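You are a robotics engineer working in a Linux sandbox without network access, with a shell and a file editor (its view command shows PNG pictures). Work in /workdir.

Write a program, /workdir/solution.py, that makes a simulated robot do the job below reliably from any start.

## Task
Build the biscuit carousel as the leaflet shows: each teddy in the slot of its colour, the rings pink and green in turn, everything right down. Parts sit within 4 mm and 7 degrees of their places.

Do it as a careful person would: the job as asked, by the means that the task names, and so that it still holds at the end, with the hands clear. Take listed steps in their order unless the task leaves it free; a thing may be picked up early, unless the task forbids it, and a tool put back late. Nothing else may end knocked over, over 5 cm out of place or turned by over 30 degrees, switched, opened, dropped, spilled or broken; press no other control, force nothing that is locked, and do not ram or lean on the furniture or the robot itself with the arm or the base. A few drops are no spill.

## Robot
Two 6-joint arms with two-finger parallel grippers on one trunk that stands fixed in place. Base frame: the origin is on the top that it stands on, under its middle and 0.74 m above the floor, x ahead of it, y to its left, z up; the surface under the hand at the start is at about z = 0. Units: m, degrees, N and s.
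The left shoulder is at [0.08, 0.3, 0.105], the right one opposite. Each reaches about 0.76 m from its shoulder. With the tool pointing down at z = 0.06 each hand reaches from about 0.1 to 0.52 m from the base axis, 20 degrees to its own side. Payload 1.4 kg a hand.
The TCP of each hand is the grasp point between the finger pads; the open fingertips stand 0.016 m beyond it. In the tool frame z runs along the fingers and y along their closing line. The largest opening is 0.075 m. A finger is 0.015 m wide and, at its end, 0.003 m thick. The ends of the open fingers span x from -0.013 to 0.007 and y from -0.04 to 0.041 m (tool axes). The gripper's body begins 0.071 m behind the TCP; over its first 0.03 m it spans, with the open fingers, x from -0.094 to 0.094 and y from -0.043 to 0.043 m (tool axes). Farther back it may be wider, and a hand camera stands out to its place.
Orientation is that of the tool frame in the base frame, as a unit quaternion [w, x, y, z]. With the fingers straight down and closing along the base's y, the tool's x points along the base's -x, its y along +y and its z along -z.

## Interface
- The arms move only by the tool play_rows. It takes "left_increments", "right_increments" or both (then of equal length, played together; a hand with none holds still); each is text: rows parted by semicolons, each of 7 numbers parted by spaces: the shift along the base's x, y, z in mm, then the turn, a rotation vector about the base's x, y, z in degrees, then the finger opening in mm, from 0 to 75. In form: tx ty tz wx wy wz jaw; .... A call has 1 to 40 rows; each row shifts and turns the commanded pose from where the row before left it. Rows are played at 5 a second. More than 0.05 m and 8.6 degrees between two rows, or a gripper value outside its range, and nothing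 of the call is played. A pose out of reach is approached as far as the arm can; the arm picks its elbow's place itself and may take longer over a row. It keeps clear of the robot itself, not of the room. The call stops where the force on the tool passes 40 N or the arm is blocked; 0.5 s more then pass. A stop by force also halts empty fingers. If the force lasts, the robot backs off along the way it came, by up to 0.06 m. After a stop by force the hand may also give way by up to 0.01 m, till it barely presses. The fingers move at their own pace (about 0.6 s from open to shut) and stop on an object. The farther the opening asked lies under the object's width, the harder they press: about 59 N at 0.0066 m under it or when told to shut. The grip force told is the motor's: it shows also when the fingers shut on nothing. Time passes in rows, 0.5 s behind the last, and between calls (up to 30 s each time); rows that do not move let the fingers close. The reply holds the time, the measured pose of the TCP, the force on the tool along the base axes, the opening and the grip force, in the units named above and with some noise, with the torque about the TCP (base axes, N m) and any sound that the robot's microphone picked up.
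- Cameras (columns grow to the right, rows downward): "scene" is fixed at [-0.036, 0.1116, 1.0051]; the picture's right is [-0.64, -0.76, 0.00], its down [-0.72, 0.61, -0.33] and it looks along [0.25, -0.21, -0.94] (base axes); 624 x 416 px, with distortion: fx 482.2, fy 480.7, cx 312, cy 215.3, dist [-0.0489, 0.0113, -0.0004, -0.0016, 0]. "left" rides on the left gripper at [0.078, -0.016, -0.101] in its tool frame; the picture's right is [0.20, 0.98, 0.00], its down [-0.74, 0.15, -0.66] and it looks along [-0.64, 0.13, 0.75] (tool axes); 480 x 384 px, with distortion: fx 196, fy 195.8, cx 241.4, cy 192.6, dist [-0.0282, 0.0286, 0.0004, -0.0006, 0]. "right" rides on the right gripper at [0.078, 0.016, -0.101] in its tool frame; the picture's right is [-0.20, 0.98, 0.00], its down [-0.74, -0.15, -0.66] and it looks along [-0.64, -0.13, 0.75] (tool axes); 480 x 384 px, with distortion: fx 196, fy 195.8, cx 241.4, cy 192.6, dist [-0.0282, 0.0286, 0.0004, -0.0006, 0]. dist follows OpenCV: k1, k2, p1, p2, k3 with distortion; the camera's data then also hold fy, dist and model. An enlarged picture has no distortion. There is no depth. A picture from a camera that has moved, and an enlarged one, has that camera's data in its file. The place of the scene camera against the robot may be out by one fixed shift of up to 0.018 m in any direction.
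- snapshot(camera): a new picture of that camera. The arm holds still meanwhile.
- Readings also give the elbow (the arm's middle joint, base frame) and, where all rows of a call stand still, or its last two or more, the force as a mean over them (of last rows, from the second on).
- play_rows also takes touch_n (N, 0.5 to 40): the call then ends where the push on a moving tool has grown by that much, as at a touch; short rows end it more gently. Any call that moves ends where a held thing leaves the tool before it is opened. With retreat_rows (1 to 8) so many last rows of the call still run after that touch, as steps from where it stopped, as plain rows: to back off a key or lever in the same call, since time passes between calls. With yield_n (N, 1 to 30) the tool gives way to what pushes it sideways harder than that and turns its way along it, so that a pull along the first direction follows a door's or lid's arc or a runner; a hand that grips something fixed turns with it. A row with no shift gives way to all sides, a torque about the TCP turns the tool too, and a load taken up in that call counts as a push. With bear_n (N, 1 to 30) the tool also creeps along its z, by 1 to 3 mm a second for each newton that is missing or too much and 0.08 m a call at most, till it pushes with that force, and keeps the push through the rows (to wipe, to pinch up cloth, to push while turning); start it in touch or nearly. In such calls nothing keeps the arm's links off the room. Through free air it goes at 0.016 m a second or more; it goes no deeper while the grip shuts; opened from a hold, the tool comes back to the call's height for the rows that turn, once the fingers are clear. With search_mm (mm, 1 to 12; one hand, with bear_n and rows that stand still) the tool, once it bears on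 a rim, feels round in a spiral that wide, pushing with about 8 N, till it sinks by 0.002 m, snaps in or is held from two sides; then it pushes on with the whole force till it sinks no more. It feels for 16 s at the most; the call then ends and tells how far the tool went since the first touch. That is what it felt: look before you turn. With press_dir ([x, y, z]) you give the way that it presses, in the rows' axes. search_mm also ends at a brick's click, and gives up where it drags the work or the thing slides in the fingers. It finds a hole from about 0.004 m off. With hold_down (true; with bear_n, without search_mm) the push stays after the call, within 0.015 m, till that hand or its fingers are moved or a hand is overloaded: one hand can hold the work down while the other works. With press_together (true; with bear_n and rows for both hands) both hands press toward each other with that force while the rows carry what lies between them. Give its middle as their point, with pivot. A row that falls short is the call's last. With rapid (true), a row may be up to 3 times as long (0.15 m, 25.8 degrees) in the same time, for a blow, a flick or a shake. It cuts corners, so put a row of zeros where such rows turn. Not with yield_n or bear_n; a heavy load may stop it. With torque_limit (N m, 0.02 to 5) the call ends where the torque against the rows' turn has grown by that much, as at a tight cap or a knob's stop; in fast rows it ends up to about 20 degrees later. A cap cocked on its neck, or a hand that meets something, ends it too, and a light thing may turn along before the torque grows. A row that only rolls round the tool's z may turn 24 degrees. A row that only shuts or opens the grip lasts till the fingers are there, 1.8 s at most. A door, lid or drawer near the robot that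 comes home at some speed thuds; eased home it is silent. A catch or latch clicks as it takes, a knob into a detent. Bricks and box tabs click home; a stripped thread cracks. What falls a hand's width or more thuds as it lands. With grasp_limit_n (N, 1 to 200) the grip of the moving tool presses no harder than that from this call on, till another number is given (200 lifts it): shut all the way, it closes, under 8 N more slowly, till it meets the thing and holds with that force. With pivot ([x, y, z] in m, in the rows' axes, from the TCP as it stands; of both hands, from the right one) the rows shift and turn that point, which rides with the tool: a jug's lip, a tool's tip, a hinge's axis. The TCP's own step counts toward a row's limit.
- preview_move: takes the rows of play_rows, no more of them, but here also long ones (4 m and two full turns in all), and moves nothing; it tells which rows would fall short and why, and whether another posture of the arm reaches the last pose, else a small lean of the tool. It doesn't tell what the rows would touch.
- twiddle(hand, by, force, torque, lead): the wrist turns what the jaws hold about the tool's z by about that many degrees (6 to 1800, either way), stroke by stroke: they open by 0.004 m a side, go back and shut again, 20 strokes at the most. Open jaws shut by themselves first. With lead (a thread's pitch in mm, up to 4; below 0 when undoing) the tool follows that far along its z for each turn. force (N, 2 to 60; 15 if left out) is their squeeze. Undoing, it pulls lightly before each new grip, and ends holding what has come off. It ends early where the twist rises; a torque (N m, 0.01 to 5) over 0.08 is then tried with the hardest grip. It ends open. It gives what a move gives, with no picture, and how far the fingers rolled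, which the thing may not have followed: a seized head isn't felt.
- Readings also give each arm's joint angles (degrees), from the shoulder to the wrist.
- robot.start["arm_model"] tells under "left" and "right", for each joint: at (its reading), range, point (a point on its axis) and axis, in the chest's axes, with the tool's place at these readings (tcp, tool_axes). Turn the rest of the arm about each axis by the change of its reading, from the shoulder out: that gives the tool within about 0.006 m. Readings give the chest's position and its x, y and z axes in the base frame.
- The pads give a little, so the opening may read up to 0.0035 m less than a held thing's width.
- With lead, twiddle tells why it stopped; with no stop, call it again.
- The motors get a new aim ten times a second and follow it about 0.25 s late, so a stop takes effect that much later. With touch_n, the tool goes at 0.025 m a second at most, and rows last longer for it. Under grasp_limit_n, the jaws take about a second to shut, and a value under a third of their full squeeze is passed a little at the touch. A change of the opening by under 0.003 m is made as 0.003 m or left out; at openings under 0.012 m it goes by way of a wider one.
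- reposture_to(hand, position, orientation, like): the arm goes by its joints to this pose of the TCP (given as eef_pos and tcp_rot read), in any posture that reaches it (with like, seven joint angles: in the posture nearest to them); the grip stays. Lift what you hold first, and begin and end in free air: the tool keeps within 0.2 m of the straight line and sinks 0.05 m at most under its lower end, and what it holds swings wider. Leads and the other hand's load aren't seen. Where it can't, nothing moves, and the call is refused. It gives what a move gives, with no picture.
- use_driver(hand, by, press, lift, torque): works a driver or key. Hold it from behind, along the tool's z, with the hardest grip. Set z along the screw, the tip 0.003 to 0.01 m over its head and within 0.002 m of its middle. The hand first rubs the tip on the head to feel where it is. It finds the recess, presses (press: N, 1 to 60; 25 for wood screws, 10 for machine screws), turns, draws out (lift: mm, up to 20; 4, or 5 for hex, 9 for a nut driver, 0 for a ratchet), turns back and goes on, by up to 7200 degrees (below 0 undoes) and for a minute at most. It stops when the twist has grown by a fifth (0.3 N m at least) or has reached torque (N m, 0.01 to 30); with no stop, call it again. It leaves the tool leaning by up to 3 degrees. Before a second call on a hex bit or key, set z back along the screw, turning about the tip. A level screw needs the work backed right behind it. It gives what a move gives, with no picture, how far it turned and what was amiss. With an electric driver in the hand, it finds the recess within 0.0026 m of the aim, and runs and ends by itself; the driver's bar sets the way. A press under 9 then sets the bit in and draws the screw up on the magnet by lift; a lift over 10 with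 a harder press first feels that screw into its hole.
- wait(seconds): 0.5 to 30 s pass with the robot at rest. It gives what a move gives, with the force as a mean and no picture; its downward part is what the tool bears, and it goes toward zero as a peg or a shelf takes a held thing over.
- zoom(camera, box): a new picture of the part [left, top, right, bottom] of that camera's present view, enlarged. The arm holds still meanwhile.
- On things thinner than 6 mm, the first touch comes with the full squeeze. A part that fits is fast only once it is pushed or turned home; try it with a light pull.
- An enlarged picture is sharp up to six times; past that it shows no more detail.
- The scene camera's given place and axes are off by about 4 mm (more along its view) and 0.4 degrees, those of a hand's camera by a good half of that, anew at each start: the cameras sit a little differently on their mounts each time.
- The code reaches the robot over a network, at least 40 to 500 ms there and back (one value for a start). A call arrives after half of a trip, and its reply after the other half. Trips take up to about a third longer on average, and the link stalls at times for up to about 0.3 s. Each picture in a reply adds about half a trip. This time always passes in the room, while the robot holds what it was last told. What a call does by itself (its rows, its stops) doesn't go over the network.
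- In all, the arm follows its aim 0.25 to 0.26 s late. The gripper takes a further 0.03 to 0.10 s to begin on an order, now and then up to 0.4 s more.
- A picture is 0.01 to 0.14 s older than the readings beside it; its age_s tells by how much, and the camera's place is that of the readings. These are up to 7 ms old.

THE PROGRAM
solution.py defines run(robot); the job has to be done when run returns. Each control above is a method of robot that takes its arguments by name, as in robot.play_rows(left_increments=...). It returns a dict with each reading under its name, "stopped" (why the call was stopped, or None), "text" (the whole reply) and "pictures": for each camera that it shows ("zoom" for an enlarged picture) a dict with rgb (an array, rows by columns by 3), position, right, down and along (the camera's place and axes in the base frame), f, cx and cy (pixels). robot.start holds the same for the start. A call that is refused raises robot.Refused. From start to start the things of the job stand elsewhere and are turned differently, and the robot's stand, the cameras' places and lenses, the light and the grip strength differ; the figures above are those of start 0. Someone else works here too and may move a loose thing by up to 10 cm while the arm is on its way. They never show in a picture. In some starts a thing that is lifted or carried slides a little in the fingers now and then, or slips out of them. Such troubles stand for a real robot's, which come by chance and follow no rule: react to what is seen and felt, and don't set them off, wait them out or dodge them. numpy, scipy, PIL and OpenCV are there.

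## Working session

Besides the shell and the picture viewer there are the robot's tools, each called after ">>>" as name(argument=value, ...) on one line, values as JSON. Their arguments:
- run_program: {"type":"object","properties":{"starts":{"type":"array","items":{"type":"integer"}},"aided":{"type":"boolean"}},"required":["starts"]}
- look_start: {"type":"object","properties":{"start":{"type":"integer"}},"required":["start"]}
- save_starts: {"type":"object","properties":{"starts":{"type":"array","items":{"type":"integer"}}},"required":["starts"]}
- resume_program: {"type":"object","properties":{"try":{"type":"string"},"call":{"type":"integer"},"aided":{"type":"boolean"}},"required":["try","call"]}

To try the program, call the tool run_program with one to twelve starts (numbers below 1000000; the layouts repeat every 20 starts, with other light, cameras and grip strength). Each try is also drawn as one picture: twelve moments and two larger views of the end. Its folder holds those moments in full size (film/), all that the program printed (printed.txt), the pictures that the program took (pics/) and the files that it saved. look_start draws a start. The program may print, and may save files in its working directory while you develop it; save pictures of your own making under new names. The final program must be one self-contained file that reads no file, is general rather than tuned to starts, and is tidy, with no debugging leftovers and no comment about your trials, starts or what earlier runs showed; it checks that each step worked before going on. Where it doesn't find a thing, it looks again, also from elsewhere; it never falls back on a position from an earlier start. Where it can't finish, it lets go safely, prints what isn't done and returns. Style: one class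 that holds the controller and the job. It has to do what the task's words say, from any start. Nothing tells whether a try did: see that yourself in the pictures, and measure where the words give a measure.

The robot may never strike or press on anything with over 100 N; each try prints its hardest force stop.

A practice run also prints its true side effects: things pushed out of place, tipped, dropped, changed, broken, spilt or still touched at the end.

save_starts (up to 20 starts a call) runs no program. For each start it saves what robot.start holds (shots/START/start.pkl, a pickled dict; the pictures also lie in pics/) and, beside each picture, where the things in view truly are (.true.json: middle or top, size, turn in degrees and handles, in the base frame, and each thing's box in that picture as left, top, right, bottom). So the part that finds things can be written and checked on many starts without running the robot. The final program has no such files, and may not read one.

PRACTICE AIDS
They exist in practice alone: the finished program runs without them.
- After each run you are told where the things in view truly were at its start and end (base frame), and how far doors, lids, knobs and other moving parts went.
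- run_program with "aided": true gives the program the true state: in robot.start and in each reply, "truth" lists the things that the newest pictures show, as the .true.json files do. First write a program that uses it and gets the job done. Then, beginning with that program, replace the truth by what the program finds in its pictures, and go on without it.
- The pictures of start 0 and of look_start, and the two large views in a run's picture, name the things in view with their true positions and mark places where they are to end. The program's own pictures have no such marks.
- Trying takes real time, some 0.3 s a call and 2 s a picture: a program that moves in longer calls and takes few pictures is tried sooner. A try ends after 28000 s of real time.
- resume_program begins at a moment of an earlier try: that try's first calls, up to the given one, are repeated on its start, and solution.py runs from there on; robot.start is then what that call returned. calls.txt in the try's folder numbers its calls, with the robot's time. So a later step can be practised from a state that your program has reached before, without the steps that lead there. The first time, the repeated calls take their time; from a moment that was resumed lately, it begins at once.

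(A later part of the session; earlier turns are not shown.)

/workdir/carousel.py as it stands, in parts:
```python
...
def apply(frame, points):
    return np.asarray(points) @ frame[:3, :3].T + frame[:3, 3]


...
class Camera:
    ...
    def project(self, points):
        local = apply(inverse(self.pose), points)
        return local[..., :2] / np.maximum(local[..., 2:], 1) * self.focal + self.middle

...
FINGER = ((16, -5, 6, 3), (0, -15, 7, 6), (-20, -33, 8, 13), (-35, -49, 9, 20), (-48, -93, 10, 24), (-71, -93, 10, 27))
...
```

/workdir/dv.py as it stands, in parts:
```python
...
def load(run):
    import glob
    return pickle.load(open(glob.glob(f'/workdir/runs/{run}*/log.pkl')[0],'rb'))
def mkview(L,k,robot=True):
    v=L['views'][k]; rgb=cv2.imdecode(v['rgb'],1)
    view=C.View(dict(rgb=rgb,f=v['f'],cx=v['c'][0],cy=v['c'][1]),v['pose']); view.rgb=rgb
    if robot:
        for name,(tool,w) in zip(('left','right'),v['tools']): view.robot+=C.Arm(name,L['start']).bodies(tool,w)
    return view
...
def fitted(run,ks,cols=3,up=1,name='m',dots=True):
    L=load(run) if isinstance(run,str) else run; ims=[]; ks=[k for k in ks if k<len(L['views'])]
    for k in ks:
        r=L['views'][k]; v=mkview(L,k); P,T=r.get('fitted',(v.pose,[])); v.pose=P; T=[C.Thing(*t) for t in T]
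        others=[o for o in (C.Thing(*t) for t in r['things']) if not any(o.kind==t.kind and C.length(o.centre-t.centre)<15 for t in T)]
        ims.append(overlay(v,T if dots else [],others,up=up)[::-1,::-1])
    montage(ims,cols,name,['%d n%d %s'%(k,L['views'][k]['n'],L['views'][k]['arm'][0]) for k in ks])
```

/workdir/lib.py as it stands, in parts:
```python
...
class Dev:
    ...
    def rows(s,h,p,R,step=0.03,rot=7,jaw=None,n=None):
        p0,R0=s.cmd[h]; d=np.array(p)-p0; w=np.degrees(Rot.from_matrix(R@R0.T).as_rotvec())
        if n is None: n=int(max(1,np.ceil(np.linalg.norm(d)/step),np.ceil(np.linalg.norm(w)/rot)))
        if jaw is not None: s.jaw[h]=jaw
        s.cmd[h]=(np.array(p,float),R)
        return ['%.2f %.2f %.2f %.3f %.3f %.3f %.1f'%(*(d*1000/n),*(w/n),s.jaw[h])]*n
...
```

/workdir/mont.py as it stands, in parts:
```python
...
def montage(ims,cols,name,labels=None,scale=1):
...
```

>>> run_program(starts=[0,1,2,3], aided=true)

```text
start 0: the program ran to its end; ended at 696 s after 291 calls; force stops 0; side effects: cr ring4 broken; picture: runs/028_start0/film.png
truly, at the start (base frame, m): carousel base middle [0.342, -0.109, 0.065], turned -89.0 degrees; carousel teddy middle [0.351, 0.125, 0.042], turned -90.0 degrees; striped sugar pole middle [0.419, 0.248, 0.067], turned -90.0 degrees; meringue middle [0.22, -0.274, 0.017], turned -89.0 degrees; carousel teddy middle [0.351, 0.245, 0.042], turned -90.0 degrees; striped sugar pole middle [0.416, 0.203, 0.067], turned -90.0 degrees; meringue middle [0.221, -0.324, 0.017], turned -89.0 degrees; carousel teddy middle [0.351, 0.065, 0.042], turned -90.0 degrees; striped sugar pole middle [0.416, 0.155, 0.067], turned -90.0 degrees; meringue middle [0.222, -0.374, 0.017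], turned -89.0 degrees; carousel teddy middle [0.351, 0.185, 0.042], turned -90.0 degrees; striped sugar pole middle [0.416, 0.107, 0.067], turned -90.0 degrees; ring biscuit middle [0.239, 0.288, 0.014], turned -178.0 degrees; ring biscuit middle [0.281, 0.155, 0.016], turned -90.0 degrees; ring biscuit middle [0.279, 0.061, 0.016], turned 14.0 degrees; ring biscuit middle [0.069, 0.151, 0.008], turned -159.0 degrees
truly, at the end (base frame, m): carousel base middle [0.341, -0.108, 0.065], turned -89.0 degrees; carousel teddy middle [0.351, 0.125, 0.042], turned -90.0 degrees; striped sugar pole middle [0.419, 0.248, 0.067], turned -90.0 degrees; meringue middle [0.22, -0.274, 0.017], turned -89.0 degrees; carousel teddy middle [0.351, 0.245, 0.042], turned -90.0 degrees; striped sugar pole middle [0.416, 0.203, 0.067], turned -90.0 degrees; meringue middle [0.221, -0.324, 0.017], turned -89.0 degrees; carousel teddy middle [0.351, 0.065, 0.042], turned -90.0 degrees; striped sugar pole middle [0.416, 0.155, 0.067], turned -90.0 degrees; meringue middle [0.222, -0.374, 0.017], turned -89.0 degrees; carousel teddy middle [0.351, 0.185, 0.042], turned -90.0 degrees; striped sugar pole middle [0.416, 0.107, 0.067], turned -90.0 degrees; meringue middle [0.223, -0.424, 0.017], turned -89.0 degrees; ring biscuit middle [0.342, -0.109, 0.068], turned 34.0 degrees; ring biscuit middle [0.343, -0.109, 0.052], turned -151.0 degrees; ring biscuit middle [0.341, -0.108, 0.036], turned 29.0 degrees
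ock v94 ring 0.69 0.68 [ 66. 158.] e10;
[241 t499] PLAN green ring right cost 11 tilt 45 width 42 short 0 posts 3
   SHORT right hand out of reach, approached as far as the arm can row 12 (row 12: the arm would meet the robot's body; short by 0.006 m and 2.0 degrees)
Trying again: the right arm stopped: out of reach.
[244 t512] RECOVER [('left', 'None', 0.1, 75.0), ('right', 'None', 0.1, 54.9)]
[250 t532] PLAN green ring right cost 11 tilt 45 width 42 short 0 posts 3
   SHORT right hand out of reach, approached as far as the arm can row 7 (row 7: the arm would meet the robot's body; short by 0.005 m and 2.0 degrees)
Trying again: the right arm stopped: out of reach.
[254 t552] RECOVER [('left', 'None', 0.1, 75.0), ('right', 'None', 0.0, 54.9)]
[259 t570] PLAN green ring right cost 11 tilt 45 width 42 short 0 posts 3
   SHORT right hand out of reach, approached as far as the arm can row 6 (row 6: the arm would meet the robot's body; short by 0.006 m and 1.0 degrees)
Trying again: the right arm stopped: out of reach.
[263 t592] RECOVER [('left', 'None', 0.2, 75.0), ('right', 'None', 0.0, 54.9)]
[269 t610] PLAN green ring right cost 11 tilt 45 width 42 short 0 posts 3
   SHORT right hand out of reach, approached as far as the arm can row 10 (row 10: the arm would meet the robot's body; short by 0.005 m and 0.0 degrees)
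Trying again: the right arm stopped: out of reach.
[273 t633] RECOVER [('left', 'None', 0.1, 75.0), ('right', 'None', 0.0, 54.9)]
[280 t654] PLAN green ring right cost 11 tilt 45 width 42 short 0 posts 3
   SHORT right hand out of reach, approached as far as the arm can row 9 (row 9: the arm would meet the robot's body; short by 0.01 m and 1.0 degrees)
Trying again: the right arm stopped: out of reach.
[284 t676] RECOVER [('left', 'None', 0.1, 75.0), ('right', 'None', 0.1, 54.9)]
Traceback (most recent call last):
  File "/workdir/harness.py", line 101, in main
    try: f(d)
         ~^^^
  File "solution.py", line 3, in <lambda>
    def run(robot): main(robot,lambda d:d.build())
                                        ~~~~~~~^^
  File "/workdir/carousel.py", line 1550, in build
    self.complete(seat)
    ~~~~~~~~~~~~~^^^^^^
  File "/workdir/harness.py", line 90, in complete
    s.checkpoint(); super().complete(seat)
                    ~~~~~~~~~~~~~~~~^^^^^^
  File "/workdir/carousel.py", line 1515, in complete
    raise Trouble(f'the {seat} could not be placed')
carousel.Trouble: the green ring could not be placed

[291 t696] real 662 s

start 1: the program ran to its end; ended at 322 s after 137 calls; force stops 0; side effects: cr ring4 is still touched; picture: runs/028_start1/film.png
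truly, at the start (base frame, m): carousel base middle [0.368, -0.104, 0.065], turned -92.0 degrees; carousel teddy middle [0.401, 0.125, 0.042], turned -90.0 degrees; striped sugar pole middle [0.466, 0.251, 0.067], turned -90.0 degrees; meringue middle [0.268, -0.263, 0.017], turned -94.0 degrees; carousel teddy middle [0.401, 0.245, 0.042], turned -90.0 degrees; striped sugar pole middle [0.466, 0.203, 0.067], turned -90.0 degrees; meringue middle [0.264, -0.313, 0.017], turned -94.0 degrees; carousel teddy middle [0.401, 0.065, 0.042], turned -90.0 degrees; striped sugar pole middle [0.466, 0.155, 0.067], turned -90.0 degrees; carousel teddy middle [0.401, 0.185, 0.042], turned -90.0 degrees; striped sugar pole middle [0.466, 0.107, 0.067], turned -90.0 degrees; ring biscuit middle [0.295, 0.272, 0.016], turned 142.0 degrees; ring biscuit middle [0.331, 0.155, 0.016], turned -90.0 degrees; ring biscuit middle [0.331, 0.073, 0.016], turned -90.0 degrees; ring biscuit middle [0.174, 0.253, 0.008], turned 7.0 degrees; ring biscuit middle [0.241, 0.1, 0.016], turned -99.0 degrees
truly, at the end (base frame, m): carousel base middle [0.368, -0.104, 0.065], turned -92.0 degrees; carousel teddy middle [0.401, 0.125, 0.042], turned -90.0 degrees; striped sugar pole middle [0.466, 0.251, 0.067], turned -90.0 degrees; meringue middle [0.268, -0.263, 0.017], turned -94.0 degrees; carousel teddy middle [0.401, 0.245, 0.042], turned -90.0 degrees; striped sugar pole middle [0.466, 0.203, 0.067], turned -90.0 degrees; carousel teddy middle [0.401, 0.065, 0.042], turned -90.0 degrees; striped sugar pole middle [0.466, 0.155, 0.067], turned -90.0 degrees; carousel teddy middle [0.401, 0.185, 0.042], turned -90.0 degrees; striped sugar pole middle [0.466, 0.107, 0.067], turned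 -90.0 degrees; meringue middle [0.256, -0.413, 0.017], turned -94.0 degrees; ring biscuit middle [0.295, 0.272, 0.016], turned 142.0 degrees; ring biscuit middle [0.331, 0.155, 0.016], turned -90.0 degrees; ring biscuit middle [0.331, 0.073, 0.016], turned -90.0 degrees; ring biscuit middle [0.174, 0.253, 0.008], turned 7.0 degrees; ring biscuit middle [0.367, -0.106, 0.155], turned -113.0 degrees
1 -0.2] base [-2.3  1.6 -5.4  0.4 -0.1 -0.3] TRUE [331.  73.  16.] yaw -90.0 tilt 0
[115 t278]    above [ -2.    0.5 109.6]
[116 t281]   glide [ 1.4 -0.9 -3. ] miss [ 1.5 -0.2  2. ] F [1.2, 0.8, 0.8] sq 11.3
[117 t283]   glide [-1.4  0.2 -2. ] miss [-1.1  1.  -1.5] F [0.3, 0.1, 0.4] sq 12.0
[118 t284]   glide [ 1.1 -0.9  1.4] miss [-0.3 -0.8  0.1] F [0.3, -0.2, -1.7] sq 11.2
   STOPPED stopped in row 6 (right hand): the held thing left the tool; the commanded pose is now the measured one
Trying again: the right arm stopped: stopped in row 6 (right hand): the held thing left the tool; the commanded pose is now the measured one.
[119 t286] RECOVER [('left', 'None', 0.1, 75.1), ('right', 'pink ring', 2.1, 39.4)]
[123 t296] PLAN pink ring right cost 9 tilt 52 width 39 short 8 posts 3
[127 t305] MOVEBASE [-6.4  0.3 -3.5  0.2 -0.2  0.6] TRUE [ 368. -104.   65.] yaw -92.0 tilt 0
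[127 t305]  sight v62 ring 0.31/259 0.85/269; 0.81/274 0.85/268; part [-0.6  2.  -7.1  0.2 18.1  0.6] base [ 0.  -0.  -3.5  0.2 -0.3  0. ] TRUE [ 368. -105.  156.] yaw -113.0 tilt 19
[127 t305]    above [ -3.   -4.2 120.9]
Trying again: the pink ring lies otherwise in the fingers than planned.
[127 t305] RECOVER [('left', 'None', 0.1, 75.1), ('right', 'pink ring', 2.3, 39.4)]
Trying again: no arm can bring a pink ring to its seat.
[129 t313] RECOVER [('left', 'None', 0.1, 75.1), ('right', 'pink ring', 2.5, 39.4)]
Trying again: no arm can bring a pink ring to its seat.
[131 t315] RECOVER [('left', 'None', 0.0, 75.1), ('right', 'pink ring', 2.6, 39.4)]
Trying again: no arm can bring a pink ring to its seat.
[133 t317] RECOVER [('left', 'None', 0.0, 75.1), ('right', 'pink ring', 2.3, 39.4)]
Trying again: no arm can bring a pink ring to its seat.
[135 t319] RECOVER [('left', 'None', 0.0, 75.1), ('right', 'pink ring', 2.7, 39.4)]
Traceback (most recent call last):
  File "/workdir/harness.py", line 101, in main
    try: f(d)
         ~^^^
  File "solution.py", line 3, in <lambda>
    def run(robot): main(robot,lambda d:d.build())
                                        ~~~~~~~^^
  File "/workdir/carousel.py", line 1550, in build
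    self.complete(seat)
    ~~~~~~~~~~~~~^^^^^^
  File "/workdir/harness.py", line 90, in complete
    s.checkpoint(); super().complete(seat)
                    ~~~~~~~~~~~~~~~~^^^^^^
  File "/workdir/carousel.py", line 1515, in complete
    raise Trouble(f'the {seat} could not be placed')
carousel.Trouble: the pink ring could not be placed

[137 t322] real 314 s

start 2: the program ran to its end; ended at 605 s after 342 calls; force stops 0; side effects: cr teddy2 is still touched; picture: runs/028_start2/film.png
truly, at the start (base frame, m): carousel base middle [0.352, -0.26, 0.065], turned -92.0 degrees; carousel teddy middle [0.401, -0.034, 0.042], turned -91.0 degrees; striped sugar pole middle [0.468, 0.091, 0.067], turned -91.0 degrees; meringue middle [0.243, -0.431, 0.017], turned -89.0 degrees; carousel teddy middle [0.403, 0.086, 0.042], turned -91.0 degrees; striped sugar pole middle [0.467, 0.043, 0.067], turned -91.0 degrees; meringue middle [0.244, -0.481, 0.017], turned -89.0 degrees; carousel teddy middle [0.401, -0.094, 0.042], turned -91.0 degrees; striped sugar pole middle [0.467, -0.005, 0.067], turned -91.0 degrees; meringue middle [0.245, -0.531, 0.017], turned -89.0 degrees; carousel teddy middle [0.402, 0.026, 0.042], turned -91.0 degrees; striped sugar pole middle [0.466, -0.053, 0.067], turned -91.0 degrees; meringue middle [0.246, -0.581, 0.017], turned -89.0 degrees; ring biscuit middle [0.342, 0.089, 0.016], turned -10.0 degrees; ring biscuit middle [0.332, -0.003, 0.016], turned -91.0 degrees; ring biscuit middle [0.311, -0.104, 0.016], turned -86.0 degrees
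truly, at the end (base frame, m): carousel base middle [0.352, -0.26, 0.065], turned -92.0 degrees; carousel teddy middle [0.401, -0.034, 0.042], turned -91.0 degrees; striped sugar pole middle [0.468, 0.091, 0.067], turned -91.0 degrees; meringue middle [0.243, -0.431, 0.017], turned -89.0 degrees; carousel teddy middle [0.403, 0.086, 0.042], turned -91.0 degrees; striped sugar pole middle [0.467, 0.043, 0.067], turned -91.0 degrees; meringue middle [0.244, -0.481, 0.017], turned -89.0 degrees; carousel teddy middle [0.413, -0.26, 0.115], turned -94.0 degrees; striped sugar pole middle [0.467, -0.005, 0.067], turned -91.0 degrees; meringue middle [0.245, -0.531, 0.017], turned -89.0 degrees; carousel teddy middle [0.402, 0.026, 0.042], turned -91.0 degrees; striped sugar pole middle [0.466, -0.053, 0.067], turned -91.0 degrees; meringue middle [0.246, -0.581, 0.017], turned -89.0 degrees; ring biscuit middle [0.352, -0.26, 0.1], turned 3.0 degrees; ring biscuit middle [0.353, -0.26, 0.084], turned -78.0 degrees; ring biscuit middle [0.352, -0.259, 0.036], turned -88.0 degrees
15 t566]   glide [ 0.6 -1.9 -6.3] miss [ 0.   0.4 -0.7] F [2.3, 1.0, 0.5] sq 11.3
[317 t566]  sight v139 teddy 0.27/188 0.78/183; part [-0.2 -0.4 -0.5  0.   0.8  0.3] base [ 0.4  0.6 -1.  -0.  -0.1 -0. ] TRUE [ 409. -262.   67.] yaw -94.0 tilt 0
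[317 t566]    above [-0.8 -0.2 20.4]
[318 t568]   glide [-0.2  0.7 -2.5] miss [-0.3 -0.9 -0.6] F [0.6, 1.1, -0.9] sq 12.0
[319 t570]   glide [  0.5   0.5 -19.4] miss [0.8 0.1 1.7] F [0.0, 1.7, 1.5] sq 11.8
[321 t570]  sight v141 teddy 0.12/180 0.80/164; part [-0.  -0.6 -0.6  0.3  0.4  0.1] base [ 0.1  0.5 -1.2 -0.  -0.1 -0.1] TRUE [ 409. -262.   47.] yaw -94.0 tilt 0
Trying again: the purple teddy is not to be seen in the fingers.
[321 t570] RECOVER [('left', 'None', 0.0, 74.9), ('right', 'purple teddy', 11.8, 36.0)]
[326 t581] PLAN purple teddy right cost 29 tilt 34 width 36 short 0 posts 3
[330 t588]  sight v143 teddy 0.45/220 0.76/189; part [ 0.6 -0.1 -0.1 -0.4 -0.3 -0.1] base [ 0.1  0.3 -1.3 -0.1 -0.1 -0. ] TRUE [ 407. -261.   75.] yaw -94.0 tilt 0
[330 t588]    above [-1.8  1.  27.7]
[331 t590]   glide [ 1.8 -0.5 -6.7] miss [ 0.1 -0.1 -0.6] F [0.6, -0.7, 0.6] sq 11.9
[333 t590]  sight v145 teddy 0.27/196 0.78/188; part [-0.2  0.2 -0.4  0.2  0.9  0.3] base [ 0.1  0.8 -1.  -0.  -0.1 -0.1] TRUE [ 409. -262.   67.] yaw -94.0 tilt 0
[333 t590]    above [-0.7 -0.2 20.6]
[334 t592]   glide [-0.3  0.3 -2.6] miss [ 0.8 -0.2  0.7] F [2.5, 0.3, 1.1] sq 11.6
[335 t594]   glide [ -0.7  -0.1 -20.7] miss [13.4 -0.7 10.7] F [0.5, -0.1, 4.0] sq 11.4
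[337 t594]  sight v147 teddy 0.15/207 0.78/167; part [ 2.6  0.2 -2.6 -2.   5.6 -0.7] base [ 0.   1.4 -2.6  0.1  0.1 -0.1] TRUE [ 414. -262.   56.] yaw -95.0 tilt 9
Trying again: the purple teddy is not to be seen in the fingers.
[337 t594] RECOVER [('left', 'None', 0.1, 74.9), ('right', 'purple teddy', 11.4, 36.0)]
Traceback (most recent call last):
  File "/workdir/harness.py", line 101, in main
    try: f(d)
         ~^^^
  File "solution.py", line 3, in <lambda>
    def run(robot): main(robot,lambda d:d.build())
                                        ~~~~~~~^^
  File "/workdir/carousel.py", line 1550, in build
    self.complete(seat)
    ~~~~~~~~~~~~~^^^^^^
  File "/workdir/harness.py", line 90, in complete
    s.checkpoint(); super().complete(seat)
                    ~~~~~~~~~~~~~~~~^^^^^^
  File "/workdir/carousel.py", line 1515, in complete
    raise Trouble(f'the {seat} could not be placed')
carousel.Trouble: the purple teddy could not be placed

[342 t605] real 720 s

start 3: the program ran to its end; ended at 870 s after 382 calls; force stops 0; side effects: cr ring0 broken; picture: runs/028_start3/film.png
truly, at the start (base frame, m): carousel base middle [0.301, -0.105, 0.065], turned -84.0 degrees; carousel teddy middle [0.348, 0.131, 0.042], turned -89.0 degrees; striped sugar pole middle [0.412, 0.257, 0.067], turned -89.0 degrees; meringue middle [0.22, -0.271, 0.017], turned -90.0 degrees; carousel teddy middle [0.347, 0.251, 0.042], turned -89.0 degrees; striped sugar pole middle [0.412, 0.209, 0.067], turned -89.0 degrees; meringue middle [0.22, -0.321, 0.017], turned -90.0 degrees; carousel teddy middle [0.348, 0.071, 0.042], turned -89.0 degrees; striped sugar pole middle [0.412, 0.161, 0.067], turned -89.0 degrees; carousel teddy middle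 [0.347, 0.191, 0.042], turned -89.0 degrees; striped sugar pole middle [0.413, 0.113, 0.067], turned -89.0 degrees; ring biscuit middle [0.291, 0.27, 0.016], turned -26.0 degrees; ring biscuit middle [0.277, 0.16, 0.016], turned -89.0 degrees; ring biscuit middle [0.261, 0.045, 0.016], turned -7.0 degrees; ring biscuit middle [0.188, 0.207, 0.016], turned -46.0 degrees; ring biscuit middle [0.149, 0.054, 0.008], turned -37.0 degrees
truly, at the end (base frame, m): carousel base middle [0.3, -0.105, 0.065], turned -84.0 degrees; carousel teddy middle [0.348, 0.125, 0.042], turned -89.0 degrees; striped sugar pole middle [0.41, 0.252, 0.067], turned -89.0 degrees; meringue middle [0.22, -0.271, 0.017], turned -90.0 degrees; carousel teddy middle [0.345, 0.245, 0.042], turned -89.0 degrees; striped sugar pole middle [0.411, 0.204, 0.067], turned -89.0 degrees; meringue middle [0.22, -0.321, 0.017], turned -90.0 degrees; carousel teddy middle [0.349, 0.065, 0.042], turned -89.0 degrees; striped sugar pole middle [0.412, 0.156, 0.067], turned -89.0 degrees; meringue middle [0.22, -0.371, 0.017], turned -90.0 degrees; carousel teddy middle [0.346, 0.185, 0.042], turned -89.0 degrees; striped sugar pole middle [0.413, 0.108, 0.067], turned -89.0 degrees; meringue middle [0.22, -0.421, 0.017], turned -90.0 degrees; ring biscuit middle [0.283, 0.289, 0.013], turned -39.0 degrees; ring biscuit middle [0.301, -0.105, 0.084], turned -142.0 degrees; ring biscuit middle [0.3, -0.104, 0.036], turned -12.0 degrees
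d [-12.7  -0.1  14.8   4.3   3.    0.7] TRUE [288. 275.  16.] yaw -23.0 tilt 0
[310 t719]  locate v118 ring like 0.46 [291.8 273.2  12.1] moved [-3.  -4.   2.6  6.   3.5 -0. ] TRUE [288. 275.  16.] yaw -23.0 tilt 0
[313 t724]  locate v119 ring like 0.50 [291.3 274.   13.3] moved [-0.5  0.8  1.1 -0.  -0.   0. ] TRUE [288. 275.  16.] yaw -23.0 tilt 0
Trying again: the fingers did not meet the pink ring.
[321 t740] RECOVER [('left', 'None', 3.8, 36.4), ('right', 'None', 0.0, 74.8)]
[331 t760] stock v120 ring 0.76 0.75 [310. 273.] e27;
[331 t760] PLAN pink ring left cost 15 tilt 35 width 42 short 0 posts 3
[335 t773]  locate v122 ring like 0.54 [293.9 278.4  10.9] moved [-14.1   2.4  16.6  10.    6.5   0.5] TRUE [288. 274.  16.] yaw -22.0 tilt 0
[337 t778]  locate v123 ring like 0.53 [291.9 273.2  12.6] moved [-2.  -5.2  1.7 -0.1 -0.4 -0. ] TRUE [288. 274.  16.] yaw -22.0 tilt 0
[340 t782]  locate v124 ring like 0.58 [292.8 272.7  14.1] moved [ 1.  -0.5  1.5  0.2  0.1 -0. ] TRUE [288. 274.  16.] yaw -22.0 tilt 0
Trying again: the fingers did not meet the pink ring.
[348 t796] RECOVER [('left', 'None', 4.2, 36.4), ('right', 'None', 0.1, 74.8)]
[358 t816] stock v125 ring 0.76 0.74 [310. 274.] e27;
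[358 t816] PLAN pink ring left cost 18 tilt 24 width 42 short 0 posts 3
[362 t829]  locate v127 ring like 0.67 [299.1 274.9   6.3] moved [-9.3 -1.6 10.8  5.   0.9  0.3] TRUE [289. 275.  16.] yaw -22.0 tilt 0
[364 t833]  locate v128 ring like 0.43 [291.8 270.3  11.3] moved [-7.5 -4.3  5.4  5.1  5.4 -0. ] TRUE [289. 275.  16.] yaw -22.0 tilt 0
[367 t838]  locate v129 ring like 0.44 [291.4 272.1  13.1] moved [-0.4  1.8  1.7  0.1  0.1 -0. ] TRUE [289. 275.  16.] yaw -22.0 tilt 0
Trying again: the fingers did not meet the pink ring.
[375 t852] RECOVER [('left', 'None', 0.2, 36.2), ('right', 'None', 0.0, 74.8)]
Traceback (most recent call last):
  File "/workdir/harness.py", line 101, in main
    try: f(d)
         ~^^^
  File "solution.py", line 3, in <lambda>
    def run(robot): main(robot,lambda d:d.build())
                                        ~~~~~~~^^
  File "/workdir/carousel.py", line 1550, in build
    self.complete(seat)
    ~~~~~~~~~~~~~^^^^^^
  File "/workdir/harness.py", line 90, in complete
    s.checkpoint(); super().complete(seat)
                    ~~~~~~~~~~~~~~~~^^^^^^
  File "/workdir/carousel.py", line 1515, in complete
    raise Trouble(f'the {seat} could not be placed')
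carousel.Trouble: the pink ring could not be placed

[382 t870] real 899 s
```

```bash
cd /workdir; grep -v "glide\|above\|checkpoint" runs/028_start0/printed.txt | head -62 | sed 's/  */ /g' | cut -c1-250
```

```text
[44 t140] CAL [ 343.1 -109.5 0. 0. 0. 1.3] TRUE [ 342. -109. 65.] yaw -89.0 tilt 0 
 [-0.6 0.4 -0.1 -1.1 -1.6 -3.4] [-1. 2. 5.] 
 [ 0.6 0.5 -0.4 -0.4 2. 3.9] [ 1. -1. 0.]
[58 t145] stock v18 teddy 0.51 0.6 [354. 62.] e5; teddy 0.76 0.82 [354. 184.] e4; teddy 0.76 0.86 [353. 124.] e4; teddy 0.57 0.71 [354. 245.] e4; pole 0.73 0.8 [420. 251.] e4; pole 0.71 0.79 [420. 202.] e3; pole 0.65 0.71 [419. 153.] e2; pole 0.58 0.
[62 t154] stock v31 roof 0.9 0.92 [ 349. -347.] e999; meringue 0.85 0.72 [ 224. -424.] e2;
[67 t158] stock v34 ring 0.96 0.97 [243. 286.] e3; ring 0.86 0.99 [280. 61.] e2; ring 0.76 0.86 [284. 154.] e3;
[74 t164] stock v38 ring 0.89 0.97 [158. -43.] e160; ring 0.66 0.89 [ 71. 155.] e4; NO meringue 0.62 0.43 [13. 81.] e411; NO meringue 0.62 0.5 [40. -8.] e322; NO meringue 0.61 0.34 [201. 44.] e318;
[76 t169] stock v44
[84 t180] stock v45 NO meringue 0.77 0.67 [ 48. -383.] e174; NO meringue 0.77 0.59 [ 47. -386.] e175; meringue 0.76 0.67 [ 220. -278.] e4; meringue 0.72 0.73 [ 223. -331.] e7; meringue 0.65 0.67 [ 224. -383.] e9;
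[84 t180] PLAN pink ring left cost 13 tilt 45 width 42 short 8 posts 3
[89 t205] locate v51 ring like 0.86 [153.6 -44.6 8.3] moved [-4.3 -1.3 0.3 -0.5 0.2 0. ] TRUE [279. 61. 16.] yaw 14.0 tilt 0
[91 t208] locate v52 ring like 0.87 [155. -44.3 8.3] moved [ 1.4 0.3 -0. -0. -0.1 -0. ] TRUE [279. 61. 16.] yaw 14.0 tilt 0
[94 t212] locate v53 ring like 0.77 [156.3 -44.5 8.6] moved [ 1.2 -0.2 0.3 0. 0.1 0. ] TRUE [279. 61. 16.] yaw 14.0 tilt 0
 STOPPED stopped in row 1 (left hand): the held thing left the tool; the commanded pose is now the measured one
Trying again: the left arm stopped: stopped in row 1 (left hand): the held thing left the tool; the commanded pose is now the measured one.
[96 t214] RECOVER [('left', 'None', 1.9, 40.3), ('right', 'None', 0.1, 75.0)]
[104 t233] PLAN pink ring left cost 13 tilt 45 width 42 short 8 posts 3
[108 t251] locate v54 ring like 0.79 [155.7 -44. 8.2] moved [-0.6 0.4 -0.3 0. -0.1 -0. ] TRUE [279. 61. 16.] yaw 14.0 tilt 0
[110 t254] locate v55 ring like 0.81 [157.2 -43.8 8.5] moved [ 1.5 0.2 0.2 -0.1 0. 0. ] TRUE [279. 61. 16.] yaw 14.0 tilt 0
[113 t257] locate v56 ring like 0.71 [156.7 -44.8 8.8] moved [-0.5 -1. 0.4 0.1 0. 0. ] TRUE [279. 61. 16.] yaw 14.0 tilt 0
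 STOPPED stopped in row 1 (left hand): the held thing left the tool; the commanded pose is now the measured one
Trying again: the left arm stopped: stopped in row 1 (left hand): the held thing left the tool; the commanded pose is now the measured one.
[115 t260] RECOVER [('left', 'None', 0.1, 40.0), ('right', 'None', 0.2, 75.0)]
[123 t279] PLAN pink ring right cost 14 tilt 45 width 42 short 8 posts 3
[128 t297] locate v57 ring like 0.96 [280.1 59.7 15. ] moved [-0.3 -1.1 -2.6 0.1 0.2 -0. ] TRUE [279. 61. 16.] yaw 14.0 tilt 0
[130 t300] locate v58 ring like 0.97 [280.3 59.6 15.6] moved [ 0.3 -0.1 0.6 0. -0.1 -0. ] TRUE [279. 61. 16.] yaw 14.0 tilt 0
[133 t302] locate v59 ring like 0.94 [282.1 59.5 15.3] moved [ 1.8 -0.2 -0.3 -0.1 0.2 0. ] TRUE [279. 61. 16.] yaw 14.0 tilt 0
[139 t309] held width 41.4 force 10.8 steps 2
[143 t316] sight v60 ring 0.75/290 0.89/265; part [ 1.4 -0.7 -2.1 -1.2 -0.3 -0.4] base [-0.2 -0.2 -1.8 -0.1 0.2 -0.1] TRUE [ 336. -110. 154.] yaw 31.0 tilt 0
[146 t318] sight v62 ring 0.76/292 0.90/275; part [ 0.5 0.2 -0.6 0.7 0.3 -0. ] base [-0.3 -0.6 -1.6 -0.1 0.1 -0.2] TRUE [ 341. -108. 143.] yaw 30.0 tilt 1
[152 t327] sight v64 ring 0.74/304 0.78/259; part [ 0.4 0.2 -1.1 -0.1 0.5 -0. ] base [-0.9 -1.2 -0.8 0. -0.1 -0.3] TRUE [ 341. -109. 42.] yaw 30.0 tilt 0
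[156 t332] sight v66 ring 0.84/203 0.91/253; part [-1.5 0. -1.5 0.2 -0. -0.5] base [-0.9 -0.4 -1.4 -0.2 0.1 -0. ] TRUE [ 341. -108. 36.] yaw 29.0 tilt 0
[156 t332] INSPECT [0.8 0.4]
[156 t332] PLAN green ring left cost 11 tilt 35 width 42 short 0 posts 3
[161 t345] locate v68 ring like 0.80 [281.6 154.5 15.2] moved [-2.6 0.4 -0.8 0. -0. -0. ] TRUE [281. 155. 16.] yaw -90.0 tilt 0
[163 t348] locate v69 ring like 0.80 [282.1 155.7 15.7] moved [ 0.5 1.3 0.5 0.1 -0.1 -0. ] TRUE [281. 155. 16.] yaw -90.0 tilt 0
[166 t351] locate v70 ring like 0.83 [282.9 156.1 15.9] moved [ 0.7 0.3 0.2 -0.1 0.2 0. ] TRUE [281. 155. 16.] yaw -90.0 tilt 0
[168 t354] held width 41.4 force 9.3 steps 1
[172 t361] sight v71 ring 0.63/266 0.86/253; part [ 1.1 0. -1.5 0.2 -0.3 -0.2] base [-1.5 -0.1 -2.4 0.1 0.1 0. ] TRUE [ 342. -105. 151.] yaw -148.0 tilt 1
[175 t362] sight v73 ring 0.67/271 0.89/254; part [ 0.8 0.2 0.2 -0.7 -0.1 0.3] base [-1.4 0.4 -1.9 0.1 0.1 -0. ] TRUE [ 341. -108. 145.] yaw -149.0 tilt 1
[180 t370] sight v75 ring 0.58/243 0.67/212; part [ 0.9 -0.5 -0.5 1.1 -0.2 -0.6] base [-2.1 1.3 -2.7 0. 0. -0.1] TRUE [ 342. -109. 52.] yaw -148.0 tilt 0
[184 t376] sight v77 ring 0.88/258 0.83/235; part [-0.7 -0.9 -2.6 0.2 0.1 -0.6] base [-1.3 -0. -2.6 -0. 0. -0.1] TRUE [ 342. -109. 52.] yaw -148.0 tilt 0
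[184 t376] INSPECT [1.1 0.2]
[184 t376] PLAN pink ring right cost 8 tilt 24 width 42 short 0 posts 3
[189 t389] locate v79 ring like 0.00 [156.7 -44.8 8.8] moved [0. 0. 0. 0. 0. 0.] TRUE [ 341. -108. 36.] yaw 29.0 tilt 0
Trying again: the pink ring is not where it was.
[189 t389] RECOVER [('left', 'None', 0.1, 74.5), ('right', 'None', 0.1, 54.9)]
[198 t412] stock v80 ring 0.79 0.67 [108. 8.] e149;
[198 t412] PLAN pink ring left cost 11 tilt 35 width 42 short 0 posts 3
[202 t421] locate v82 ring like 0.95 [239.6 289.6 13.8] moved [-3. 1.9 0.1 0.5 1. 0.3] TRUE [239. 288. 14.] yaw -178.0 tilt 17
[204 t424] locate v83 ring like 0.95 [238.7 289.7 14.3] moved [-0.9 -0.1 0.5 -0.2 0.1 0. ] TRUE [239. 288. 14.] yaw -178.0 tilt 17
[207 t427] locate v84 ring like 0.88 [239. 289.8 14.2] moved [ 0.4 0.1 -0. -0.2 -0.1 -0.1] TRUE [239. 288. 14.] yaw -178.0 tilt 17
[209 t429] held width 41.2 force 12.3 steps 1
[213 t440] sight v85 ring 0.66/283 0.85/307; part [-0.2 0.7 1.1 -0.8 0.4 0.6] base [-0.5 -0.3 -3. 0.3 0.2 0.1] TRUE [ 345. -107. 153.] yaw 34.0 tilt 1
[216 t442] sight v87 ring 0.71/285 0.86/313; part [ 1.3 0.1 -0.7 0.1 0.2 0.7] base [-2. -0.2 -1.7 0.1 0.2 -0.1] TRUE [ 341. -108. 145.] yaw 34.0 tilt 1
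[224 t452] sight v89 ring 0.64/241 0.78/291; part [ 0.7 -0.1 -0.3 -0.3 -0.4 0.1] base [-3. 0.7 -2.6 0. 0.1 -0.1] TRUE [ 342. -109. 69.] yaw 34.0 tilt 1
[228 t458] sight v91 ring 0.88/273 0.87/277; part [-1.7 -1.2 -2.9 0.1 0.2 -0.6] base [-2. -0.3 -2.9 -0. -0. -0.1] TRUE [ 342. -109. 68.] yaw 34.0 tilt 0
[228 t458] INSPECT [1. 0.2]
[228 t458] PLAN green ring right cost 11 tilt 45 width 42 short 0 posts 3
[233 t472] locate v93 ring like 0.37 [ 70.9 154.5 6.6] moved [0. 0. 0. 0. 0. 0.] TRUE [ 69. 151. 8.] yaw -159.0 tilt 0
Trying again: the green ring is not where it was.
[233 t472] RECOVER [('left', 'None', 0.1, 75.0), ('right', 'None', 0.0, 54.9)]
```

```bash
cd /workdir; export OMP_NUM_THREADS=1 OPENBLAS_NUM_THREADS=1; cat > lg.py <<'E'
import dv,sys,numpy as np
def calls(L,a,b,off=0):
    for n in range(a,b+1):
        e=L['log'][n-1-off]
        if e['name']=='zoom': print(n,'zoom'); continue
        k=[k for k in e['kw'] if 'incr' in k][0]; s=k.split('_')[0]; rows=np.array([[float(x) for x in r.split()] for r in e['kw'][k].split(';')]); r=e['r']
        print(n,s[0],len(rows),'sum',rows[:,:3].sum(0).round(1),'jaw',rows[[0,-1],6],'pos',np.array(r[s+'_eef_pos'])*1000,'w',round(r[s+'_gripper_width']*1000,1),'sq',r[s+'_grasp_force'],'F',r[s+'_force'],r['stopped'] and r['stopped'][:60] or '')
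if __name__=='__main__':
    L=dv.load(sys.argv[1])
    for a in sys.argv[2:]: calls(L,*map(int,a.split('-')))
E
python3 lg.py 028_start0 95-98 114-117 134-139 | sed 's/  */ /g'; python3 - <<'E'
import dv
L=dv.load('028_start0'); print(L['log'][95]['r']['text'][:300]); dv.fitted(L,[52,53,54,56,79,80,81,93],4)
E
```

```text
95 l 4 sum [ 5.5 1.8 -11.5] jaw [55. 55.] pos [159.2 -41.4 19.2] w 54.9 sq 0.2 F [-1.7, 0.0, 2.8] 
96 l 1 sum [0. 0. 0.] jaw [40.22 40.22] pos [160.4 -41.2 19.2] w 40.3 sq 1.9 F [-1.0, 0.6, 1.5] stopped in row 1 (left hand): the held thing left the tool; 
97 l 1 sum [0. 0. 0.] jaw [46.3 46.3] pos [160.2 -41.3 19.5] w 46.2 sq 0.0 F [0.0, 0.1, 0.4] 
98 l 4 sum [ 1.6 -1.7 26.7] jaw [46.3 46.3] pos [160.9 -41.2 40.5] w 46.2 sq 0.1 F [0.3, 0.1, -2.1] 
114 l 4 sum [ 2.3 -0.2 -12.1] jaw [55. 55.] pos [160.3 -41.6 19.5] w 55.2 sq 0.1 F [0.0, -0.4, 1.5] 
115 l 1 sum [0. 0. 0.] jaw [40.22 40.22] pos [159.8 -41.9 19.9] w 40.0 sq 0.1 F [-0.6, 0.9, 2.3] stopped in row 1 (left hand): the held thing left the tool; 
116 l 1 sum [0. 0. 0.] jaw [46. 46.] pos [159.8 -42. 20.1] w 46.2 sq 0.1 F [0.6, -0.3, 0.2] 
117 l 4 sum [ 2.8 -1.5 26.7] jaw [46. 46.] pos [160.9 -42.6 40.5] w 46.2 sq 0.0 F [-0.1, -1.4, -0.9] 
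134 r 3 sum [ 1.4 1.3 -10.8] jaw [55. 55.] pos [276.5 56.3 25.8] w 54.9 sq 0.0 F [0.4, 0.6, 1.1] 
135 r 2 sum [3.2 2.3 5.2] jaw [55. 55.] pos [277. 56.1 24.4] w 54.9 sq 0.0 F [0.2, -2.2, 0.3] 
136 r 2 sum [ 2.9 6.2 14.5] jaw [55. 55.] pos [279.7 60. 29.7] w 54.9 sq 0.0 F [-0.5, 0.3, -0.2] 
137 r 2 sum [-6.8 -3.6 -6.5] jaw [55. 55.] pos [277.9 61.2 29.7] w 54.9 sq 0.1 F [0.5, 1.4, -0.1] 
138 r 1 sum [0. 0. 0.] jaw [40.22 40.22] pos [276.9 60.3 29.4] w 41.4 sq 8.2 F [0.2, 2.1, 0.4] 
139 r 2 sum [0. 0. 0.] jaw [44.9 39.52] pos [277. 60.1 29.4] w 41.4 sq 10.8 F [0.2, 1.4, -0.6] 
time_s: 214.4
left_eef_pos: [0.1604, -0.0412, 0.0192]
left_tcp_rot: [0.301, 0.58, 0.717, -0.241]
left_force: [-1.0, 0.6, 1.5]
left_mean force: [-0.69, 0.76, 2.8]
left_moment: [0.07, -0.04, 0.06]
left_gripper_width: 0.0403
left_grasp_force: 1.9
left_joint angles: [72.4, -1.6, 0.0, 141.8, -5.5, 86.3, 
```

View /workdir/v/m.png

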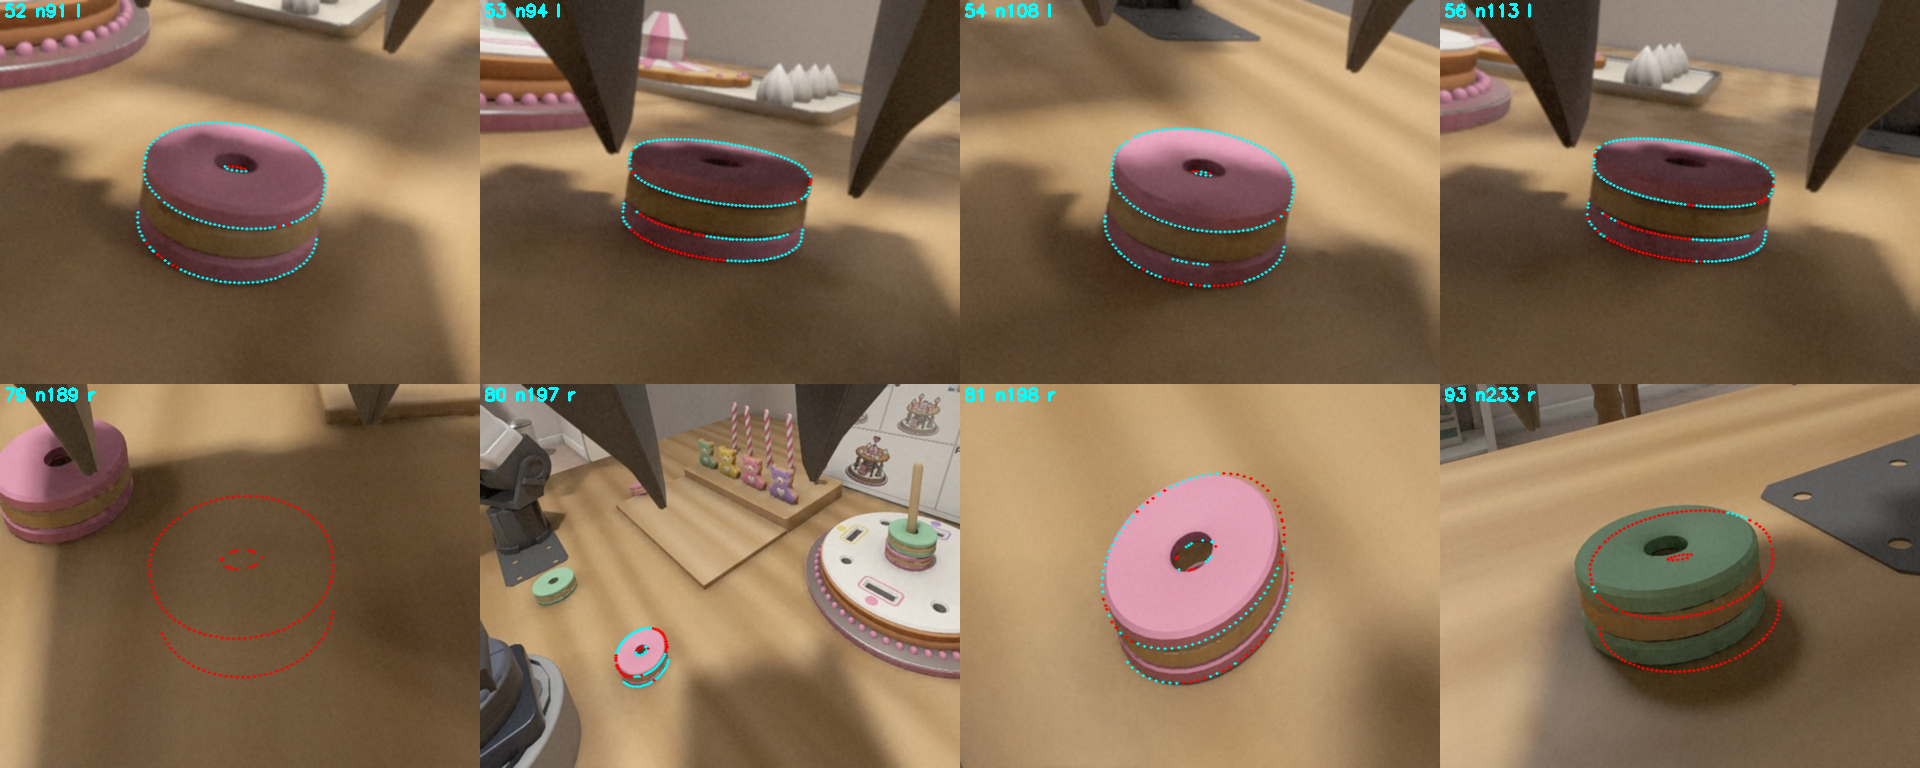

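```bash
cd /workdir; export OMP_NUM_THREADS=1 OPENBLAS_NUM_THREADS=1; cat > fing.py <<'E'
import dv,cv2,numpy as np
from carousel import *
def draw(L,k,up=1):
    r=L['views'][k]; v=dv.mkview(L,k); im=(255*(v.rgb/255.)**0.6).astype(np.uint8); tool,w=r['tools'][r['arm']=='right']
    for side in(1,-1):
        for xs in (1,2):
            for y in (0,1):
                P=np.array([(f[xs],side*(w/2+y*f[3]),f[0]) for f in FINGER]); cv2.polylines(im,[(v.project(apply(tool,P))*16).astype(np.int32)],False,(0,255,255) if y==0 else (255,255,0),1,cv2.LINE_AA,4)
    return im[::-1,::-1]
E
python3 - <<'E'
from fing import *
from mont import montage
L=dv.load('028_start0'); L3=dv.load('028_start3'); L1=dv.load('028_start1')
for l in (L,L1,L3): print([e[10:16].round(3)*(1,1,1,57,57,57) for e in l['errors']])
montage([draw(L,53),draw(L,59),draw(L,70),draw(L3,119),draw(L3,124),draw(L3,129)],3,'m')
E
grep -v "glide\|above\|checkpoint\|stock v[0-9]*$" runs/028_start3/printed.txt | sed -n '1,3p;8,200p' | grep -v "sight\|INSPECT" | head -50 | sed 's/  */ /g' | cut -c1-170
```

```text
[array([ 1.42,  1.8 , -0.81, -0.29,  0.17,  0.06]), array([ 0.19,  0.57,  0.24, -0.06,  0.  ,  0.  ])]
[array([-0.55, -0.65, -0.87,  0.  , -0.06, -0.  ]), array([-2.68,  2.09, -1.85, -0.11,  0.51,  0.57])]
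[array([-1.71, -1.29,  3.99,  0.23,  0.23,  0.23]), array([ 0.24, -1.09, -0.31, -0.34,  0.11,  0.06])]
[45 t168] CAL [ 301.2 -104.2 0. 0. 0. 6.7] TRUE [ 301. -105. 65.] yaw -84.0 tilt 0 
 [-0.6 0.1 0.1 -2.6 -1.3 -4.6] [-4. 3. 4.] 
 [ 0.8 -0. -0.1 -1.3 1.5 -2.2] [-3. 3. 1.]
[89 t231] stock v52 meringue 0.84 0.7 [ 221. -272.] e1; meringue 0.78 0.81 [ 221. -371.] e1; meringue 0.77 0.69 [ 221. -322.] e2; meringue 0.63 0.73 [ 221. -419.] e3;
[89 t231] PLAN pink ring right cost 13 tilt 45 width 42 short 8 posts 3
[93 t254] locate v57 ring like 0.77 [146.7 56. 8.2] moved [-5.6 1.9 -0.4 0.2 0.1 -0. ] TRUE [149. 54. 8.] yaw -37.0 tilt 0
[95 t258] locate v58 ring like 0.82 [148.6 56.3 9.1] moved [ 1.9 0.3 1. 0.1 0. -0. ] TRUE [149. 54. 8.] yaw -37.0 tilt 0
[98 t263] locate v59 ring like 0.74 [148.5 58. 8.7] moved [-0.2 1.7 -0.5 -0. 0.1 -0. ] TRUE [149. 54. 8.] yaw -37.0 tilt 0
 STOPPED stopped in row 2 (right hand): the held thing left the tool; the commanded pose is now the measured one
Trying again: the right arm stopped: stopped in row 2 (right hand): the held thing left the tool; the commanded pose is now the measured one.
[104 t273] RECOVER [('left', 'None', 0.1, 75.0), ('right', 'None', 13.2, 38.5)]
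[112 t296] PLAN pink ring left cost 13 tilt 45 width 42 short 8 posts 3
[117 t313] locate v60 ring like 0.91 [259.6 46.6 16. ] moved [-4.1 0.5 -1.7 0.2 0.2 -0. ] TRUE [261. 45. 16.] yaw -7.0 tilt 0
[119 t318] locate v61 ring like 0.87 [258.8 46.1 15.2] moved [-0.7 -0.5 -0.8 -0.1 -0.1 0. ] TRUE [261. 45. 16.] yaw -7.0 tilt 0
[122 t322] locate v62 ring like 0.85 [260.1 45.6 16.2] moved [ 1.3 -0.5 1.1 -0.1 0.3 0. ] TRUE [261. 45. 16.] yaw -7.0 tilt 0
[125 t328] held width 41.3 force 10.0 steps 2
[142 t361] PLAN green ring right cost 10 tilt 35 width 42 short 0 posts 2
[148 t386] locate v71 ring like 0.53 [182. 215.7 11.7] moved [-8.8 8.6 -4.2 -0.3 -0.2 0. ] TRUE [188. 207. 16.] yaw -46.0 tilt 0
[150 t390] locate v72 ring like 0.59 [186.8 209. 15.8] moved [ 4.9 -6.7 4.1 0.2 -0.2 -0. ] TRUE [188. 207. 16.] yaw -46.0 tilt 0
[153 t394] locate v73 ring like 0.52 [186.2 210.4 14.9] moved [-0.6 1.5 -0.8 0.5 0.3 -0. ] TRUE [188. 207. 16.] yaw -46.0 tilt 0
[155 t399] held width 39.8 force 11.9 steps 1
[172 t434] PLAN pink ring right cost 8 tilt 24 width 42 short 0 posts 3
[175 t446] locate v82 ring like 0.81 [146.9 55. 8.4] moved [-1.6 -3. -0.3 0.1 0.2 -0. ] TRUE [148. 54. 8.] yaw -38.0 tilt 0
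[177 t450] locate v83 ring like 0.85 [147.9 55.3 8.7] moved [ 1.1 0.3 0.3 0.1 -0.2 0. ] TRUE [148. 54. 8.] yaw -38.0 tilt 0
[180 t454] locate v84 ring like 0.79 [147.7 55.6 8.2] moved [-0.2 0.3 -0.5 -0.1 0. -0. ] TRUE [148. 54. 8.] yaw -38.0 tilt 0
[186 t464] held width 38.9 force 10.2 steps 5
[202 t492] PLAN green ring left cost 11 tilt 35 width 42 short 0 posts 3
[207 t507] locate v93 ring like 0.72 [276. 160.2 15.4] moved [-5. -0.5 -1.1 -0. -0. -0. ] TRUE [277. 160. 16.] yaw -89.0 tilt 0
[209 t511] locate v94 ring like 0.73 [277.1 161.7 16. ] moved [ 1.2 1.6 0.6 0.1 -0.1 -0. ] TRUE [277. 160. 16.] yaw -89.0 tilt 0
[212 t516] locate v95 ring like 0.78 [277.2 161.6 16.5] moved [ 0. -0.2 0.5 -0.1 0.2 0. ] TRUE [277. 160. 16.] yaw -89.0 tilt 0
[215 t521] held width 41.3 force 11.7 steps 2
[232 t550] PLAN pink ring left cost 12 tilt 24 width 42 short 0 posts 3
[235 t559] locate v104 ring like 0.96 [290. 270.6 16.9] moved [-2.3 -0.7 -1.3 0.2 0.2 -0. ] TRUE [291. 270. 16.] yaw -26.0 tilt 0
[237 t563] locate v105 ring like 0.95 [290.2 270.3 16.4] moved [ 0.2 -0.3 -0.6 -0.1 -0.3 0. ] TRUE [291. 270. 16.] yaw -26.0 tilt 0
[240 t568] locate v106 ring like 0.92 [290.1 270.2 16.3] moved [-0.1 -0. -0. 0. 0. -0. ] TRUE [291. 270. 16.] yaw -26.0 tilt 0
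 STOPPED stopped in row 1 (left hand): the held thing left the tool; the commanded pose is now the measured one
Trying again: the left arm stopped: stopped in row 1 (left hand): the held thing left the tool; the commanded pose is now the measured one.
[242 t572] RECOVER [('left', 'None', 0.1, 39.9), ('right', 'None', 0.2, 74.8)]
[249 t589] PLAN pink ring left cost 12 tilt 24 width 42 short 0 posts 3
[253 t601] locate v107 ring like 0.57 [292.8 267.3 12.7] moved [ 2.6 -3. -3.6 -0.1 0.2 0. ] TRUE [291. 269. 16.] yaw -27.0 tilt 0
[255 t606] locate v108 ring like 0.65 [294.1 271.3 12.1] moved [ 1.4 4. -0.6 -0.1 -0.4 0. ] TRUE [291. 269. 16.] yaw -27.0 tilt 0
[258 t610] locate v109 ring like 0.66 [294.2 271.3 13.5] moved [ 0.1 -0. 1.4 0. -0.1 -0. ] TRUE [291. 269. 16.] yaw -27.0 tilt 0
Trying again: the fingers did not meet the pink ring.
[266 t624] RECOVER [('left', 'None', 4.4, 36.7), ('right', 'None', 0.0, 74.8)]
[276 t644] stock v110 ring 0.84 0.77 [308. 270.] e22;
[276 t644] PLAN pink ring left cost 15 tilt 24 width 42 short 0 posts 3
[280 t658] locate v112 ring like 0.64 [291.1 265.6 10.9] moved [-16. -5.2 10.9 4.1 6.3 -0. ] TRUE [291. 270. 16.] yaw -26.0 tilt 0
[282 t663] locate v113 ring like 0.64 [293.5 268.8 12.4] moved [ 2.4 3.1 1.5 0. -0.4 0. ] TRUE [291. 270. 16.] yaw -26.0 tilt 0
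[285 t667] locate v114 ring like 0.64 [292.7 269.3 14.4] moved [-0.8 0.6 2. 0.1 -0.1 -0. ] TRUE [291. 270. 16.] yaw -26.0 tilt 0
Trying again: the fingers did not meet the pink ring.
```

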